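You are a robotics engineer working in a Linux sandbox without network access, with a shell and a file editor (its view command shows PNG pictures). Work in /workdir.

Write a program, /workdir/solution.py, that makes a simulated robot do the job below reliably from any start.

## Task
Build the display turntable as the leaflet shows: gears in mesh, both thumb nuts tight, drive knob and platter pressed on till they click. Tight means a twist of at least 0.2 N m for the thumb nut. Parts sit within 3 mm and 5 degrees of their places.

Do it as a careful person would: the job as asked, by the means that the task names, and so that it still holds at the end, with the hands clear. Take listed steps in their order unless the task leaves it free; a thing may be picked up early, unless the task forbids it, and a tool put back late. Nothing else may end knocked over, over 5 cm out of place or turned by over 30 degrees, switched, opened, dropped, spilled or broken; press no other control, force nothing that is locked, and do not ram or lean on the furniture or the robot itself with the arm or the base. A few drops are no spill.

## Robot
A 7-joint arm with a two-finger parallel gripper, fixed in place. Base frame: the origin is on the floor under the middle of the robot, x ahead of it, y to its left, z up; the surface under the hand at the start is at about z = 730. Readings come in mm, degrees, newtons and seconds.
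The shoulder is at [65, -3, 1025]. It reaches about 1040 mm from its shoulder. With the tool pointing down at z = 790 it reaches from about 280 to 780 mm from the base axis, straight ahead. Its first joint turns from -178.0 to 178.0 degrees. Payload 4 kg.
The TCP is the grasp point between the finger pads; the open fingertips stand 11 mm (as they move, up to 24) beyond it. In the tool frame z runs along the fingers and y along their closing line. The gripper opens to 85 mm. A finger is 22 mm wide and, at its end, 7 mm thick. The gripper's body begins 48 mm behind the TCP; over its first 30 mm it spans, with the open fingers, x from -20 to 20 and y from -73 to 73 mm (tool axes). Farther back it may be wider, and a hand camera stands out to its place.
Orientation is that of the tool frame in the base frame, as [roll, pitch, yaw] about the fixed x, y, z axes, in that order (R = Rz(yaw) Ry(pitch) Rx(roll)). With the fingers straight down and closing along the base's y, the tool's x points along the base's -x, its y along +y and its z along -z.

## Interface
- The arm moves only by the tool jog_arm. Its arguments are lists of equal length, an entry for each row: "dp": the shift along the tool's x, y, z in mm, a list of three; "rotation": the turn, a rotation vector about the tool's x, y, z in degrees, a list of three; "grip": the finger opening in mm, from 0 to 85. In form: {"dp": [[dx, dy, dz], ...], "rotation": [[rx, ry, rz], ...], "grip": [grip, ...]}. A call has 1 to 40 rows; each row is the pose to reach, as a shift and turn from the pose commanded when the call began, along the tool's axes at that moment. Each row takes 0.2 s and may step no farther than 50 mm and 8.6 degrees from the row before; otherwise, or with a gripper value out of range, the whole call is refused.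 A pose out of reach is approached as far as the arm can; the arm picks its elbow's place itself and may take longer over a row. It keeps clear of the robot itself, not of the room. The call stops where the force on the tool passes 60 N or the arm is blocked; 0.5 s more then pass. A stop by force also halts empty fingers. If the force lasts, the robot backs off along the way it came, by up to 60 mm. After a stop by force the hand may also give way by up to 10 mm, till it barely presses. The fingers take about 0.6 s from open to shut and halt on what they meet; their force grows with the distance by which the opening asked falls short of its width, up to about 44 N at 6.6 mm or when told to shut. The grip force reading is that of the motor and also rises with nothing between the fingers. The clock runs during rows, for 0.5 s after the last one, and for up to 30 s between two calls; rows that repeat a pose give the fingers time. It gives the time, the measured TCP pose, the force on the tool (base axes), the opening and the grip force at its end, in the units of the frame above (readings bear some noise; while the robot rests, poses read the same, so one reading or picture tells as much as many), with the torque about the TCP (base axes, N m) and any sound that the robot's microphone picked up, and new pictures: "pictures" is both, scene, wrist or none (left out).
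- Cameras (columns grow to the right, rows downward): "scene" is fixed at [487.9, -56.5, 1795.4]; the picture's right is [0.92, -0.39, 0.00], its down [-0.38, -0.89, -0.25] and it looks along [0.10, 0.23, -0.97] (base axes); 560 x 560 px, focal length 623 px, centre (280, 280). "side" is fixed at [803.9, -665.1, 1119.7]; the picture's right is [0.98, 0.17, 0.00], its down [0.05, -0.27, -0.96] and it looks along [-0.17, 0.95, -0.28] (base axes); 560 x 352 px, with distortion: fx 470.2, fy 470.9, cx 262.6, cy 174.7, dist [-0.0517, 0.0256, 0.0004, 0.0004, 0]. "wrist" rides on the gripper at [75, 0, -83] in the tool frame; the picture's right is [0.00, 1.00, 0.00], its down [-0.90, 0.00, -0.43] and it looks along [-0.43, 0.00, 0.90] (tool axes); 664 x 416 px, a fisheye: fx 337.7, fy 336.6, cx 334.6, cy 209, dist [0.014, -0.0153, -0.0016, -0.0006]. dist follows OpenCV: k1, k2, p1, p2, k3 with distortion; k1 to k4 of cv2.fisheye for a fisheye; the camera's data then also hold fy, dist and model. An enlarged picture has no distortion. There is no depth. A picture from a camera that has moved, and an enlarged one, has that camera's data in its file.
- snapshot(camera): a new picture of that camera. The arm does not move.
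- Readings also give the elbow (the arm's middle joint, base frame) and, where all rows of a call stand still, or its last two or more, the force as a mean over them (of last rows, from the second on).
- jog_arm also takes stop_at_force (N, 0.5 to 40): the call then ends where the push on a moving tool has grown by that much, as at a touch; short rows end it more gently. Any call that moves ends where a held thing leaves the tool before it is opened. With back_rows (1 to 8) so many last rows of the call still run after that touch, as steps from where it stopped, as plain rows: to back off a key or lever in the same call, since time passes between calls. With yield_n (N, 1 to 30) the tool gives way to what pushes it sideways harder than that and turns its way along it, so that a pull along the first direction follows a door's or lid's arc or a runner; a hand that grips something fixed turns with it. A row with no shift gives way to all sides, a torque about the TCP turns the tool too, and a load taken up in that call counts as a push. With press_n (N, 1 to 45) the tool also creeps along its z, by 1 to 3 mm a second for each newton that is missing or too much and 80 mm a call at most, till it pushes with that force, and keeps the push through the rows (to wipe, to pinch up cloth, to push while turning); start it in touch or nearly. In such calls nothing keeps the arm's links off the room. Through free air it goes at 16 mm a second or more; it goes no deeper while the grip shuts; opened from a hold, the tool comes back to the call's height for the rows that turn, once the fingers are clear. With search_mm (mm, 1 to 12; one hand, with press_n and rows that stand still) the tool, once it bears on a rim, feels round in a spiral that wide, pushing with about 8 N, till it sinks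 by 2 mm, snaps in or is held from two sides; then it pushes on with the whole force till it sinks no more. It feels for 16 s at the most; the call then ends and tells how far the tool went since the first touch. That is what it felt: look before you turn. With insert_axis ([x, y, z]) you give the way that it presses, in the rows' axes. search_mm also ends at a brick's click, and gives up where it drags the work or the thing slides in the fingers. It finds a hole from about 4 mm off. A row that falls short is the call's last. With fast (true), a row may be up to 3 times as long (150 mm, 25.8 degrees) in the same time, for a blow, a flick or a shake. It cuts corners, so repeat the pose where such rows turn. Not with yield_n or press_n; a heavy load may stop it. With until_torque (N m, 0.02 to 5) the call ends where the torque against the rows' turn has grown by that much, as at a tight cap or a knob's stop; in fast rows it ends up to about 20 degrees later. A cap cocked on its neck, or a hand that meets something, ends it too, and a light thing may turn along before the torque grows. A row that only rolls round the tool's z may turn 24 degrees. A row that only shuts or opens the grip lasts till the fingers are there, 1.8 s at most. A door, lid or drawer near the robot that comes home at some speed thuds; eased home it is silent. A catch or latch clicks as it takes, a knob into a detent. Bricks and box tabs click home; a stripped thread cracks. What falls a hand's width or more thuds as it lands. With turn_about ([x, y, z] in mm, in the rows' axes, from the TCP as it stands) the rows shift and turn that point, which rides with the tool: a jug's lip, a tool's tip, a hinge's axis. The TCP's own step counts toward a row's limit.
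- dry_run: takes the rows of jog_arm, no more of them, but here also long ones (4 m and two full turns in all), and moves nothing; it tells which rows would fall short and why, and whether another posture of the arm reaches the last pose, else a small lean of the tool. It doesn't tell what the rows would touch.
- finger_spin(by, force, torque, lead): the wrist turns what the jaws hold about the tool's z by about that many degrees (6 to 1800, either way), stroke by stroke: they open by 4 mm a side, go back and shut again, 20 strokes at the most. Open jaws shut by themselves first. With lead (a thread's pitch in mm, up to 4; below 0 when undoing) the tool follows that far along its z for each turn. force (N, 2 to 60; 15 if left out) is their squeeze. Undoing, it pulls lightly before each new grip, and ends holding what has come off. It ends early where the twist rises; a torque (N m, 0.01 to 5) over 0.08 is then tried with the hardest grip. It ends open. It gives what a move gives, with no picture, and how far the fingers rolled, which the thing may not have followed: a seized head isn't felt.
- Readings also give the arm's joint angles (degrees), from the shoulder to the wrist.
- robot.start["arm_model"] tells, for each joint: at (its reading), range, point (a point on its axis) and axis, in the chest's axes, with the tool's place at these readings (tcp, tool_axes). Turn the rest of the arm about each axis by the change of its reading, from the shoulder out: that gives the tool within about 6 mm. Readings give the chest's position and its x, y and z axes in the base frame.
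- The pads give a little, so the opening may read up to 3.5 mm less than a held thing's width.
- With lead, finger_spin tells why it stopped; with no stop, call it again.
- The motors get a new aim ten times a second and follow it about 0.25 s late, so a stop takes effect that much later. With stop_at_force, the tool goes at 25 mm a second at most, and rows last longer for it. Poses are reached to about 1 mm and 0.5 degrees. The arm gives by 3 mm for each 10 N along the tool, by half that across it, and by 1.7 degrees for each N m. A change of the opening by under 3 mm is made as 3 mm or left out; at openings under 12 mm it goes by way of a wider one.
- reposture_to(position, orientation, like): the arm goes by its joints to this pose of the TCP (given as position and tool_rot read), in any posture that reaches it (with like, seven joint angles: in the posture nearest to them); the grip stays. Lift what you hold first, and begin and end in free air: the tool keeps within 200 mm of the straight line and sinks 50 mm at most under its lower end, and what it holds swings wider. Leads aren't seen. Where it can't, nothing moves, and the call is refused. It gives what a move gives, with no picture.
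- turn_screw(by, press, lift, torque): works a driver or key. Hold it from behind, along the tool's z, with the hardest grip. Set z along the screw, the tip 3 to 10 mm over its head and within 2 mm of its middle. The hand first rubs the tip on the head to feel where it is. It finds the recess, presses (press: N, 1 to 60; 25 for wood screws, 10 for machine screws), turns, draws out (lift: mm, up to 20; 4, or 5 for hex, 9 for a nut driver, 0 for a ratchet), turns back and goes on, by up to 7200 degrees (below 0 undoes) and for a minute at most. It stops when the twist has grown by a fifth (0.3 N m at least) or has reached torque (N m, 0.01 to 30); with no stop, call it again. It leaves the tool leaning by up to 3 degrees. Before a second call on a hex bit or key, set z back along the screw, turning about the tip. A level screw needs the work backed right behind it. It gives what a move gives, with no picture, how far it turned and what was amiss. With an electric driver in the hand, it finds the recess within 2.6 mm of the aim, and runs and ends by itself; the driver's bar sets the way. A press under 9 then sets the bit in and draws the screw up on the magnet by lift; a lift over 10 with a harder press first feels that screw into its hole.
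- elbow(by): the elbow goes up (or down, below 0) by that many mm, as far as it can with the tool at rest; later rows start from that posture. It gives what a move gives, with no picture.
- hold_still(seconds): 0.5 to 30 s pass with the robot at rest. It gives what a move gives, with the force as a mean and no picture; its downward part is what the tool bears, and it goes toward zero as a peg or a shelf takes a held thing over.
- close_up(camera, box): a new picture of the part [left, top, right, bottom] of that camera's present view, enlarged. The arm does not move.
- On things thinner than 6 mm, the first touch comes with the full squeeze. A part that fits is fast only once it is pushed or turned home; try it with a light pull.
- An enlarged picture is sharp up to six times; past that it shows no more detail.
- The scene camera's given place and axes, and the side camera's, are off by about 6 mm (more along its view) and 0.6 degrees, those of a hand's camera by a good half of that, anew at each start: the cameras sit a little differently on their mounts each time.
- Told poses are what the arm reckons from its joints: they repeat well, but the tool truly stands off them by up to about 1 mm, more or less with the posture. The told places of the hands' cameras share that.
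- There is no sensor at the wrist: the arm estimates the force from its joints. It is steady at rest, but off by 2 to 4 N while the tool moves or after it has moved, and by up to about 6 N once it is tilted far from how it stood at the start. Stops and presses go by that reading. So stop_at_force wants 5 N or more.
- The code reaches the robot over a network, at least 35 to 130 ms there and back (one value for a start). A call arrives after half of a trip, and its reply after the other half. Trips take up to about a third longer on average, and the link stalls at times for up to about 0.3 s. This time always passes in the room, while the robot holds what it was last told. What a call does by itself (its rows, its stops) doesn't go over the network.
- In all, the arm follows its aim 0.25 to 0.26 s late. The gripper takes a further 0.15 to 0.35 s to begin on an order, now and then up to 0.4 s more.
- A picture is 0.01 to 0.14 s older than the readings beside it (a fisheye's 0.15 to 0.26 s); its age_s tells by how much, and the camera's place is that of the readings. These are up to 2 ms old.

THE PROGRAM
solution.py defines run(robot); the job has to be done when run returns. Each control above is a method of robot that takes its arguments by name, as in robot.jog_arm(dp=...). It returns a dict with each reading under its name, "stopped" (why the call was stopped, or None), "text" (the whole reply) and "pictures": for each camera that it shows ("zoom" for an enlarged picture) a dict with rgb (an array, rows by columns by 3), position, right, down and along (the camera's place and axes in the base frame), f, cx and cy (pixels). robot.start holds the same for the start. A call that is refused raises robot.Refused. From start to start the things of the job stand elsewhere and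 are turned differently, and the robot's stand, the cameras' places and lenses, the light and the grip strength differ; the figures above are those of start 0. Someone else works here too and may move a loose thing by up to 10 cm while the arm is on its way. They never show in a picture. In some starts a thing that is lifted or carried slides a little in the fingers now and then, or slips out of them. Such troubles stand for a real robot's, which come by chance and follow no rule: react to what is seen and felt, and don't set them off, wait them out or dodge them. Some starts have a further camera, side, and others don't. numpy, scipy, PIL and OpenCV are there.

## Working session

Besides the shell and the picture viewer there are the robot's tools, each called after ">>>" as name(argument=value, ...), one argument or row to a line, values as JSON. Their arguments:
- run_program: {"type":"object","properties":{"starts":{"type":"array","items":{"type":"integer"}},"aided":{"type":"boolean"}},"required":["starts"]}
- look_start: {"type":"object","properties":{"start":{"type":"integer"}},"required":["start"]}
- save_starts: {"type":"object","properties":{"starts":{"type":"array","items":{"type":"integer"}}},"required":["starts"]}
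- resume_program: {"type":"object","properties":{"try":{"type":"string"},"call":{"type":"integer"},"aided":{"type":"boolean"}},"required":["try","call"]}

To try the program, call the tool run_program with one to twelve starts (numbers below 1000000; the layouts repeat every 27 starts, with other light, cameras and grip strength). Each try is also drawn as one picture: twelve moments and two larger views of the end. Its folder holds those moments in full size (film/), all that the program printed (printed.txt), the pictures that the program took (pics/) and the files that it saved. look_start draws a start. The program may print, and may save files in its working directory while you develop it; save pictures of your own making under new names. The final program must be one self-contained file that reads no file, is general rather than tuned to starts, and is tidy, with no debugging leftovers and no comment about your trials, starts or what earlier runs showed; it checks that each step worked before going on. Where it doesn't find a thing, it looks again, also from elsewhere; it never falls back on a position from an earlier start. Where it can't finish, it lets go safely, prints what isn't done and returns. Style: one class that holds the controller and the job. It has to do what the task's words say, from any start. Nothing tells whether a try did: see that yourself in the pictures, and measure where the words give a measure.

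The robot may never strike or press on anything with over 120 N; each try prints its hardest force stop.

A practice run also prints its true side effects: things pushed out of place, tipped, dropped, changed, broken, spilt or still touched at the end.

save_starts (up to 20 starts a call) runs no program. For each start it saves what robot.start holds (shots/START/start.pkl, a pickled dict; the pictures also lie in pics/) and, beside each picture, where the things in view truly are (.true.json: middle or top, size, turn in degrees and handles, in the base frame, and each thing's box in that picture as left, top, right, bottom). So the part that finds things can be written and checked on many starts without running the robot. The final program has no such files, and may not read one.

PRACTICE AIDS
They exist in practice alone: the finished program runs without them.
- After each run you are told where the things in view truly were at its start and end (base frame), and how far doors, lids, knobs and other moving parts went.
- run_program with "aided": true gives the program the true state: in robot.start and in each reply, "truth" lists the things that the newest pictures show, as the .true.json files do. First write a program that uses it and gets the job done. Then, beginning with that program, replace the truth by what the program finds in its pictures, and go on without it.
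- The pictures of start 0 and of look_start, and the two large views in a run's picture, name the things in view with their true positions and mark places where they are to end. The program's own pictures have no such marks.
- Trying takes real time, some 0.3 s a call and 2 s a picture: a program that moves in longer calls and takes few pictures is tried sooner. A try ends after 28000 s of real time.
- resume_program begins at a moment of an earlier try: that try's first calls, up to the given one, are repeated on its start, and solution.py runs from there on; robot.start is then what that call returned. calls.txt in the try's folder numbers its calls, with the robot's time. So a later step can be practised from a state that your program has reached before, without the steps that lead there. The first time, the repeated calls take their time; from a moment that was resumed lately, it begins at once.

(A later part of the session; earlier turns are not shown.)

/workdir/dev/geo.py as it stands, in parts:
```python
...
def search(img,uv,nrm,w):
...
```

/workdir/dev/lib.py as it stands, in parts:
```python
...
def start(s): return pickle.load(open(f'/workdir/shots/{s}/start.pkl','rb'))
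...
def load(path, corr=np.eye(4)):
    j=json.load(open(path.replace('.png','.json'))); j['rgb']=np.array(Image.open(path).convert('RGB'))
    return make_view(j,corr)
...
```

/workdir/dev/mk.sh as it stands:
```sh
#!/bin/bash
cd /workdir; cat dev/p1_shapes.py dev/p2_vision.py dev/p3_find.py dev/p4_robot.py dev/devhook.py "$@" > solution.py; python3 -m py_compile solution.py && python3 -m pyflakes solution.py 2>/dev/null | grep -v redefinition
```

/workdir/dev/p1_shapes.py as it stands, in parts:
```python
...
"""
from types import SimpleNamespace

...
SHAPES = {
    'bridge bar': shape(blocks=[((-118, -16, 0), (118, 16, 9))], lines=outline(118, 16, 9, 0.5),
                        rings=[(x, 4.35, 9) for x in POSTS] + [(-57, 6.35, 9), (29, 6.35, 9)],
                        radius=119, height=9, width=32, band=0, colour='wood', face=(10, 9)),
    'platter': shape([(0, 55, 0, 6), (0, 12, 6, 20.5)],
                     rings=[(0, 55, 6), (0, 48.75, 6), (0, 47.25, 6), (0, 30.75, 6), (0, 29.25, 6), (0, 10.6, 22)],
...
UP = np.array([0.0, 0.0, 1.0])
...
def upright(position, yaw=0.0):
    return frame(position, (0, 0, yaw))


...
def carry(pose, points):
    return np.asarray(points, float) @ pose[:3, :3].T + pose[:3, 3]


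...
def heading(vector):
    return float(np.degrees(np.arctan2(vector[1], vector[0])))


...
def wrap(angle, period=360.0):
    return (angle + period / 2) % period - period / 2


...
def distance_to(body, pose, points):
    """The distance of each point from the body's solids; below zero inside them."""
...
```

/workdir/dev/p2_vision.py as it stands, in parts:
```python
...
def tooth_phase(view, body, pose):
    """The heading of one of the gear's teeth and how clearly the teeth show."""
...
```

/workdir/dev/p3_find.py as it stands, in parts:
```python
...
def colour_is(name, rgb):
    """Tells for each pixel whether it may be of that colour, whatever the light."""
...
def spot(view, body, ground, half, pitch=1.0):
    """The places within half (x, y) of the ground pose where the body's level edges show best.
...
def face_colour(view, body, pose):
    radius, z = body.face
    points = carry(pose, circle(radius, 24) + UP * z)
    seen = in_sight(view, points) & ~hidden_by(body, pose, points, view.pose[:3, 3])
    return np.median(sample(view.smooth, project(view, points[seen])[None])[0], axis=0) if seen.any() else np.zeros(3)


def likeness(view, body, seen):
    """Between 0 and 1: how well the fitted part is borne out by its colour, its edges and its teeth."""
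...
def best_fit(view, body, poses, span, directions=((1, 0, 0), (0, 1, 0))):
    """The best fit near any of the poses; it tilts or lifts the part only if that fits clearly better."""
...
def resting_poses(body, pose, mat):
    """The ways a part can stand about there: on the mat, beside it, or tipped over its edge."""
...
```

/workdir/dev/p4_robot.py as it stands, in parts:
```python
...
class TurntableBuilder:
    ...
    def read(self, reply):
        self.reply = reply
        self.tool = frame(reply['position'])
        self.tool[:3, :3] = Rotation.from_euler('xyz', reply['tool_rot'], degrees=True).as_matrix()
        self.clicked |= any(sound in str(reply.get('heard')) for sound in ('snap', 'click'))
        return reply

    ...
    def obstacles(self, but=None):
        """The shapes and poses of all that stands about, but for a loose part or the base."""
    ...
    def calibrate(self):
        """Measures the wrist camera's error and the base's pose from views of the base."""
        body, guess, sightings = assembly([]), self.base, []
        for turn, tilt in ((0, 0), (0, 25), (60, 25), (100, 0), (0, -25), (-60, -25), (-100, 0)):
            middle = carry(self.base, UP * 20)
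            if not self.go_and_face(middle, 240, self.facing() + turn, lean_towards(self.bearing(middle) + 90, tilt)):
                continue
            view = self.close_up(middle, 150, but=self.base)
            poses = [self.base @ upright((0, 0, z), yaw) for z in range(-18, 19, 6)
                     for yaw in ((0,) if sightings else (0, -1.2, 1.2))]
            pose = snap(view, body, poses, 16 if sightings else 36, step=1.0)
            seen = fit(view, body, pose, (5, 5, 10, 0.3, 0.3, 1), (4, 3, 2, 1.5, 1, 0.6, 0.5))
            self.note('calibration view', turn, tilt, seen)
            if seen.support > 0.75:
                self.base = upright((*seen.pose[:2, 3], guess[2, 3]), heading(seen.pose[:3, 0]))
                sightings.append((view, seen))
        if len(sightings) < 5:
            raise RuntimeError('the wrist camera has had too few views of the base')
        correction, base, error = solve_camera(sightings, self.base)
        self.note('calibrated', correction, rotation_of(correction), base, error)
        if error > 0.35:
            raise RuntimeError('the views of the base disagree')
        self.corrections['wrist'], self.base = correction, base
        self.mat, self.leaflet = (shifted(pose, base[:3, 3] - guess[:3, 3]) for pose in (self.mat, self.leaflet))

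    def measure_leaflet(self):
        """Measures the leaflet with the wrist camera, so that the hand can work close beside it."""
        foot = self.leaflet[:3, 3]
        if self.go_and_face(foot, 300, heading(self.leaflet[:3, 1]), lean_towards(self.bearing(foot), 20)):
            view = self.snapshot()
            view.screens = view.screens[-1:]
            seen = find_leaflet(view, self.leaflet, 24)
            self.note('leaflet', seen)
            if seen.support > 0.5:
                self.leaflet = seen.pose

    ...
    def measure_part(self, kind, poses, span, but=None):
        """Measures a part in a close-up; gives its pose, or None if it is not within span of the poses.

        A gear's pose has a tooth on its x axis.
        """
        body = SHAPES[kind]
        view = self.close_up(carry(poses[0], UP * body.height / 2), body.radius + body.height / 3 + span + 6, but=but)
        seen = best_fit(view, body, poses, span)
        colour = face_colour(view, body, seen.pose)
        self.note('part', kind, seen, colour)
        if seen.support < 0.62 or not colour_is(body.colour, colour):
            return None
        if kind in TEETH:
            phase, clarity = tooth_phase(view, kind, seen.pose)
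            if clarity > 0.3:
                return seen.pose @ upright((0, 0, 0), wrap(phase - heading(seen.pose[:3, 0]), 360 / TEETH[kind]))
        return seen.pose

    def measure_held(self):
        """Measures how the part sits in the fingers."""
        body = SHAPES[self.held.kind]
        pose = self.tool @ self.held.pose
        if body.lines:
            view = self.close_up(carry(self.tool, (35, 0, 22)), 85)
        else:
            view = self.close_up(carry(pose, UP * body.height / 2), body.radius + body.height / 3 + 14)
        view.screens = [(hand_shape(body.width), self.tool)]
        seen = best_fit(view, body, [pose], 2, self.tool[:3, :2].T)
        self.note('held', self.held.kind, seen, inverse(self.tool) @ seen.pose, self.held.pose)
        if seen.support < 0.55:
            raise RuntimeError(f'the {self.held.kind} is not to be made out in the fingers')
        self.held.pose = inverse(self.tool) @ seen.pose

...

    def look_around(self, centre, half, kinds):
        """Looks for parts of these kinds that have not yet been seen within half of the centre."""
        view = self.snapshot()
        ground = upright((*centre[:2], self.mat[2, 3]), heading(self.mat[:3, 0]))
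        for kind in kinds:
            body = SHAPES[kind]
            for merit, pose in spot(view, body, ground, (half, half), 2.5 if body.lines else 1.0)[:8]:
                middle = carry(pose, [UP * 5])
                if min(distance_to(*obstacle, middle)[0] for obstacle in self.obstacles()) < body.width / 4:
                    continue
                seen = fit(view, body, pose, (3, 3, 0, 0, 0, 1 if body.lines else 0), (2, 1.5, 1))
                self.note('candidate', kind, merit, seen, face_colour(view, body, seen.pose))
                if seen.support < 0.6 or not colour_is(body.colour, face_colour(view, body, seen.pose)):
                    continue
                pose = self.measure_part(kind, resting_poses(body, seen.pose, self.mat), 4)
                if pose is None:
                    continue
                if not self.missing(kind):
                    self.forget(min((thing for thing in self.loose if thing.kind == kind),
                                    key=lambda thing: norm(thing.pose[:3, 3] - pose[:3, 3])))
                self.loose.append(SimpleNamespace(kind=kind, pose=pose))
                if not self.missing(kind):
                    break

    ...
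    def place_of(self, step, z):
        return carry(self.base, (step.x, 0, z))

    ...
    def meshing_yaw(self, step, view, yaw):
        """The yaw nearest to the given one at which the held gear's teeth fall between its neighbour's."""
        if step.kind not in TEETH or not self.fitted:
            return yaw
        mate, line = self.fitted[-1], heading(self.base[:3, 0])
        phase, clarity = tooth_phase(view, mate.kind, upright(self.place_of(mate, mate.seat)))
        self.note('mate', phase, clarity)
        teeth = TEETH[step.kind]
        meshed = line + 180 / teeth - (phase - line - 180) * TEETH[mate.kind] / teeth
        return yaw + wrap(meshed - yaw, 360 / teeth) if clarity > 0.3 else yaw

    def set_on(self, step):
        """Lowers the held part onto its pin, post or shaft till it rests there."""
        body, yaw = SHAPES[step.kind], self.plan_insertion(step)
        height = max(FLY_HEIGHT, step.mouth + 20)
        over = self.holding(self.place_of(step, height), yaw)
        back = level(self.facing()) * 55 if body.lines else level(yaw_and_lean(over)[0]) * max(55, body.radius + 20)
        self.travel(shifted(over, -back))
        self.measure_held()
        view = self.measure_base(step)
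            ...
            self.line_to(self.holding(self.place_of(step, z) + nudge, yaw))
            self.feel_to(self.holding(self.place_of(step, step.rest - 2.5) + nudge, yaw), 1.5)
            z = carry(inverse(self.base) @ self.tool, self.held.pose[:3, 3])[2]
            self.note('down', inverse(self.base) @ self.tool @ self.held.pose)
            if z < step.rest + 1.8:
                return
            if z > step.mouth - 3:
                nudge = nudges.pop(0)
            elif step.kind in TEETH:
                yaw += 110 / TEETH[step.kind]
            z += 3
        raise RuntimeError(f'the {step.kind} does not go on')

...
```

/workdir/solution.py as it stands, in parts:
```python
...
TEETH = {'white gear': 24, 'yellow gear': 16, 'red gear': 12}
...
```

View /workdir/pics/t3.png

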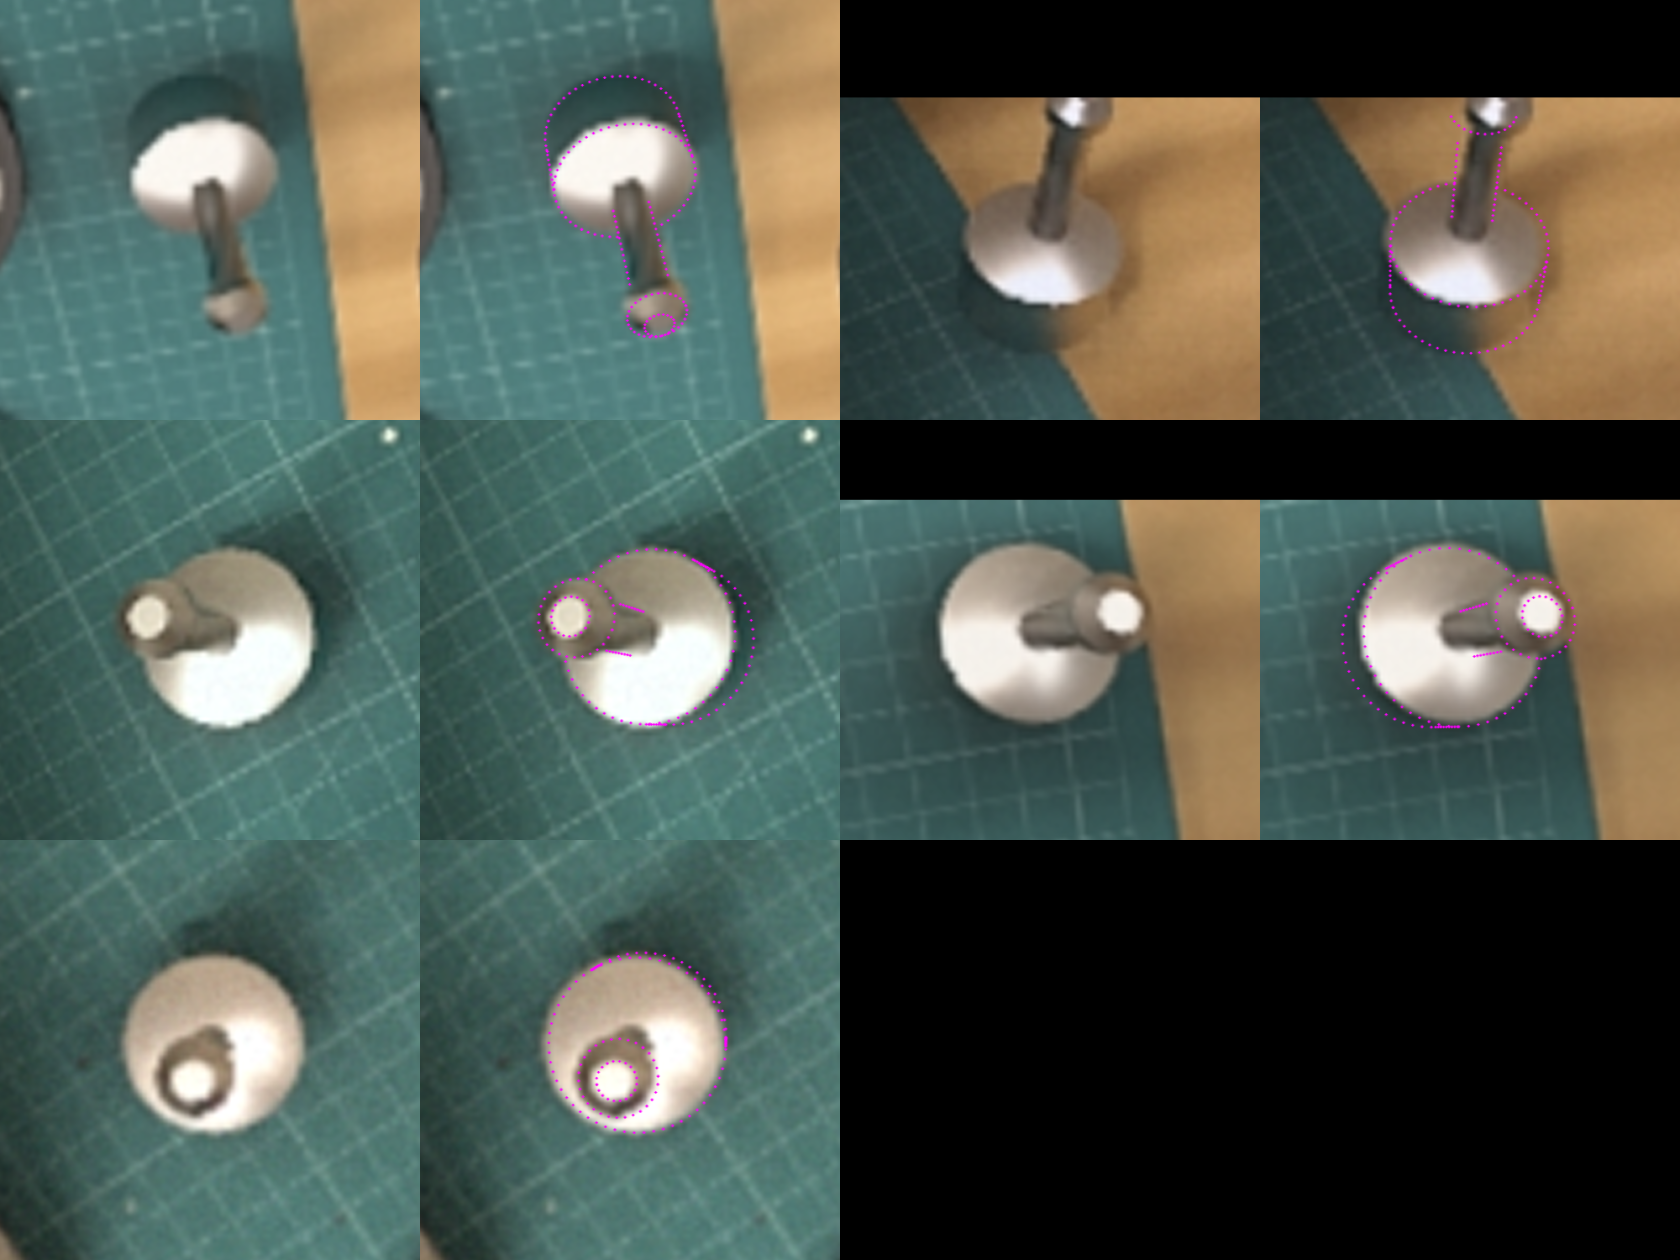

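```bash
cd /workdir; python3 - <<'EOF'
p='dev/p4_robot.py'; s=open(p).read()
old=s[s.index("        seen = best_fit(view, body, poses, span)\n"):s.index("    def measure_held")]
new='''        seen = best_fit(view, body, poses, span)
        self.note('part', kind, seen, face_colour(view, body, seen.pose), likeness(view, body, seen))
        if likeness(view, body, seen) < 0.66:
            return None
        if body.teeth:
            phase = tooth_phase(view, body, seen.pose)[0]
            return seen.pose @ upright((0, 0, 0), wrap(phase - heading(seen.pose[:3, 0]), 360 / body.teeth))
        return seen.pose

'''
s=s.replace(old,new)
old=s[s.index("            for merit, pose in spot(view, body, ground, (half, half)"):s.index("                if pose is None:\n                    continue\n                if not self.missing")]
new='''            places = (pose for _, pose in spot(view, body, ground, (half, half), 2.5 if body.lines else 1.0)
                      if colour_is(body.colour, face_colour(view, body, pose)) and self.is_vacant(pose, body))
            for pose in islice(places, 4):
                seen = best_fit(view, body, resting_poses(body, pose, self.mat), 5)
                if likeness(view, body, seen) < 0.62:
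                    continue
                self.note('candidate', kind, seen, likeness(view, body, seen))
                pose = self.measure_part(kind, [seen.pose] + resting_poses(body, seen.pose, self.mat), 4)
'''
s=s.replace(old,new)
s=s.replace('''    def look_around(self''','''    def is_vacant(self, pose, body):
        """Tells whether nothing known stands where the part is thought to be."""
        return min(distance_to(*obstacle, carry(pose, [UP * 5]))[0] for obstacle in self.obstacles()) > body.width / 4

    def look_around(self''')
old=s[s.index("        if step.kind not in TEETH or not self.fitted:"):s.index("    def set_on")]
new='''        teeth = SHAPES[step.kind].teeth
        if not teeth or not self.fitted:
            return yaw
        mate, line = self.fitted[-1], heading(self.base[:3, 0])
        phase, clarity = tooth_phase(view, SHAPES[mate.kind], upright(self.place_of(mate, mate.seat)))
        self.note('mate', phase, clarity)
        meshed = line + 180 / teeth - (phase - line - 180) * SHAPES[mate.kind].teeth / teeth
        return yaw + wrap(meshed - yaw, 360 / teeth) if clarity > 0.3 else yaw

'''
s=s.replace(old,new)
s=s.replace('''            elif step.kind in TEETH:
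                yaw += 110 / TEETH[step.kind]''','''            elif body.teeth:
                yaw += 110 / body.teeth''')
s=s.replace("if error > 0.35:","if error > 0.5:")
s=s.replace("if seen.support > 0.5:\n                self.leaflet = seen.pose","if seen.support > 0.4:\n                self.leaflet = seen.pose")
open(p,'w').write(s)
p='dev/p1_shapes.py'; s=open(p).read()
s=s.replace("from types import SimpleNamespace","from itertools import islice\nfrom types import SimpleNamespace")
open(p,'w').write(s)
EOF
grep -n TEETH dev/p*.py; dev/mk.sh; grep -n "heard" -r runs/009_start0/printed.txt | head; grep -n "^\['" runs/009_start0/printed.txt | tail -3
```

```text
173:  #64 jog_arm dp=4 grip=0.00 -> [697.0, 243.0, 804.7] F[-4.3, -3.3, 16.4] Tz0.02 w35.5 q[17, 65, -13, 43, 12, 72, 34] t656.4  ['heard: snap']
117:['stopped', 'text', 'clock', 'position', 'tool_rot', 'force', 'mean force', 'torque', 'opening', 'grasp_force', 'joint angles', 'elbow', 'chest position', 'chest axes', 'fingers rolled', 'strokes', 'truth', 'pictures']
177:['stopped', 'text', 'clock', 'position', 'tool_rot', 'force', 'mean force', 'torque', 'opening', 'grasp_force', 'joint angles', 'elbow', "joints allow a turn about the tool's z of", 'chest position', 'chest axes', 'truth', 'pictures']
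239:['stopped', 'text', 'clock', 'position', 'tool_rot', 'force', 'mean force', 'torque', 'opening', 'grasp_force', 'joint angles', 'elbow', "joints allow a turn about the tool's z of", 'chest position', 'chest axes', 'truth', 'pictures']
```

```bash
cd /workdir; python3 -c "
import pickle; d=pickle.load(open('shots/2/start.pkl','rb')); print(list(d)); print(d.get('text'))"; python3 - <<'EOF'
p='/workdir/dev/p4_robot.py'; s=open(p).read()
s=s.replace("""        self.clicked |= any(sound in str(reply.get('heard')) for sound in ('snap', 'click'))""","""        self.clicked |= bool(re.search(r'heard:.*(snap|click)', reply.get('text') or ''))""")
open(p,'w').write(s)
p='/workdir/dev/p1_shapes.py'; s=open(p).read()
s=s.replace("from itertools import islice","import re\nfrom itertools import islice")
open(p,'w').write(s)
EOF
dev/mk.sh
```

```text
['stopped', 'text', 'clock', 'position', 'tool_rot', 'force', 'torque', 'opening', 'grasp_force', 'joint angles', 'elbow', 'chest position', 'chest axes', 'pictures', 'arm_model']
clock: 0.0
position: [541.4, 47.0, 980.0]
tool_rot: [-180.0, 0.0, -180.0]
force: [0.0, 0.0, 0.0]
torque: [0.0, 0.0, 0.0]
opening: 85.0
grasp_force: 0.1
joint angles: [-25.2, 36.8, -53.7, 82.6, 29.9, 75.6, 149.6]
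elbow: [280.7, -113.1, 1365.1]
chest position: [-0.1, 0.0, 1024.9]
chest axes: [[1.0, 0.0, 0.0], [0.0, 1.0, 0.0], [0.0, 0.0, 1.0]]
```

>>> run_program(
  starts=[2],
)

```text
start 2: the program ran to its end; ended at 569 s after 346 calls; force stops 0; side effects: none; picture: runs/011_start2/film.png
truly, at the start (base frame, mm): turntable base middle [451.0, 238.0, 760.0], turned -42.0 degrees; red gear middle [280.0, 261.0, 754.0], turned 110.0 degrees; yellow gear middle [299.0, 155.0, 742.0], turned 120.0 degrees; white gear middle [278.0, 421.0, 754.0], turned -72.0 degrees; bridge bar middle [408.0, 158.0, 736.0], turned -45.0 degrees; spacer middle [210.0, 360.0, 743.0], turned -171.0 degrees; spacer middle [382.0, 563.0, 743.0], turned 134.0 degrees; model mount middle [754.0, 155.0, 765.0], turned 93.0 degrees; thumb nut middle [513.0, 38.0, 738.0], turned 23.0 degrees; thumb nut middle [618.0, -97.0, 736.0], turned 8.0 degrees; drive knob middle [584.0, -1.0, 742.0], turned 101.0 degrees; platter middle [693.0, 58.0, 743.0], turned -119.0 degrees; leaflet middle [597.0, 377.0, 865.0], turned -45.0 degrees
truly, at the end (base frame, mm): turntable base middle [451.0, 238.0, 760.0], turned -42.0 degrees; red gear middle [409.0, 276.0, 768.0], turned 39.0 degrees; yellow gear middle [435.0, 252.0, 756.0], turned 65.0 degrees; white gear middle [472.0, 219.0, 768.0], turned -92.0 degrees; bridge bar middle [408.0, 158.0, 736.0], turned -45.0 degrees; spacer middle [375.0, 307.0, 755.0], turned 118.0 degrees; spacer middle [427.0, 351.0, 740.0], turned 137.0 degrees; model mount middle [754.0, 155.0, 765.0], turned 93.0 degrees; thumb nut middle [513.0, 38.0, 738.0], turned 23.0 degrees; thumb nut middle [618.0, -97.0, 736.0], turned 8.0 degrees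; drive knob middle [584.0, -1.0, 742.0], turned 101.0 degrees; platter middle [693.0, 58.0, 743.0], turned -119.0 degrees; leaflet middle [597.0, 377.0, 865.0], turned -45.0 degrees
06 | yaw -44.57 tip 1.48 -3.20) sup 0.64 n 78> 0.64
[321] part spacer <(314.21 694.67 731.08 | yaw -44.57 tip 1.48 -3.20) sup 0.49 n 112> [142.6199951171875, 130.1199951171875, 118.62000274658203] 0.49
  #322 jog_arm dp=13 grip=0.00 -> [372.9, 528.7, 863.9] F[-0.9, 0.2, -1.2] Tz0.14 w0.0 q[34, 72, -80, 60, 69, 91, 38] t531.6 
  #324 jog_arm dp=10 grip=0.00 -> [268.1, 335.3, 864.1] F[0.8, -0.3, -2.0] Tz0.11 w0.0 q[12, 63, -89, 110, 64, 80, 12] t534.6 
  #326 jog_arm dp=10 grip=0.00 -> [373.9, 125.3, 863.3] F[0.8, 1.3, -1.3] Tz-0.1 w0.0 q[-28, 61, -93, 120, 64, 78, 6] t537.7 
  #328 jog_arm dp=10 grip=0.00 -> [570.9, 6.7, 864.4] F[0.3, -0.2, -3.5] Tz0.04 w0.0 q[-35, 68, -84, 87, 67, 86, 24] t540.9 
  #330 jog_arm dp=9 grip=0.00 -> [741.3, 109.6, 859.9] F[0.5, -1.7, -2.3] Tz0.08 w0.0 q[-13, 74, -81, 54, 77, 83, 41] t543.7 
  #332 jog_arm dp=23 grip=0.00 -> [726.7, 136.7, 957.1] F[0.9, -0.3, -1.7] Tz-0.06 w0.0 q[-8, 62, -71, 47, 62, 87, -95] t549.3 
[333] candidate spacer <(885.68 198.39 732.50 | yaw -44.60 tip 0.00 0.00) sup 0.63 n 112> 0.63
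[334] part spacer <(884.54 200.37 731.90 | yaw -44.60 tip 4.71 -3.86) sup 0.35 n 112> [66.12999725341797, 95.44999694824219, 89.83000183105469] 0.00
  #335 jog_arm dp=9 grip=0.00 -> [575.2, 36.1, 960.7] F[0.5, -1.3, -2.1] Tz-0.1 w0.0 q[-30, 53, -77, 78, 52, 87, -109] t552.4 
[336] candidate spacer <(400.61 15.81 732.19 | yaw -44.61 tip -3.36 -3.29) sup 0.63 n 112> 0.63
[337] part spacer <(400.27 15.50 730.56 | yaw -44.61 tip 0.00 0.00) sup 0.29 n 112> [85.37999725341797, 78.44999694824219, 71.63999938964844] 0.29
  #338 jog_arm dp=10 grip=0.00 -> [369.0, 153.7, 962.4] F[0.3, -0.1, -1.5] Tz0.03 w0.0 q[-29, 42, -92, 110, 44, 76, -120] t556.1 
  #340 jog_arm dp=10 grip=0.00 -> [245.3, 356.5, 960.4] F[0.9, 0.6, -1.3] Tz0.03 w0.0 q[15, 45, -85, 100, 46, 79, -116] t559.3 
  #342 jog_arm dp=10 grip=0.00 -> [351.3, 547.7, 961.6] F[0.7, -0.1, -1.3] Tz0.0 w0.0 q[42, 61, -70, 49, 56, 96, -96] t562.5 
the spacer is not to be found; trying again
  #344 jog_arm dp=3 grip=0.00 -> [351.3, 547.7, 961.7] F[0.8, 0.0, -1.4] Tz0.0 w0.0 q[42, 61, -70, 49, 56, 96, -96] t564.3 
Stopped: giving up on the spacer.
  #345 jog_arm dp=1 grip=0.00 -> [351.3, 547.7, 961.7] F[0.8, -0.1, -1.4] Tz0.01 w0.0 q[42, 61, -70, 49, 56, 96, -96] t565.1 
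  #346 jog_arm dp=15 grip=0.00 -> [379.0, 158.4, 932.6] F[1.9, 0.4, -1.6] Tz0.02 w0.0 q[-24, 58, -100, 111, 56, 87, -56] t568.6 
Not done: spacer, bridge bar, thumb nut, thumb nut, drive knob, platter, model mount
```

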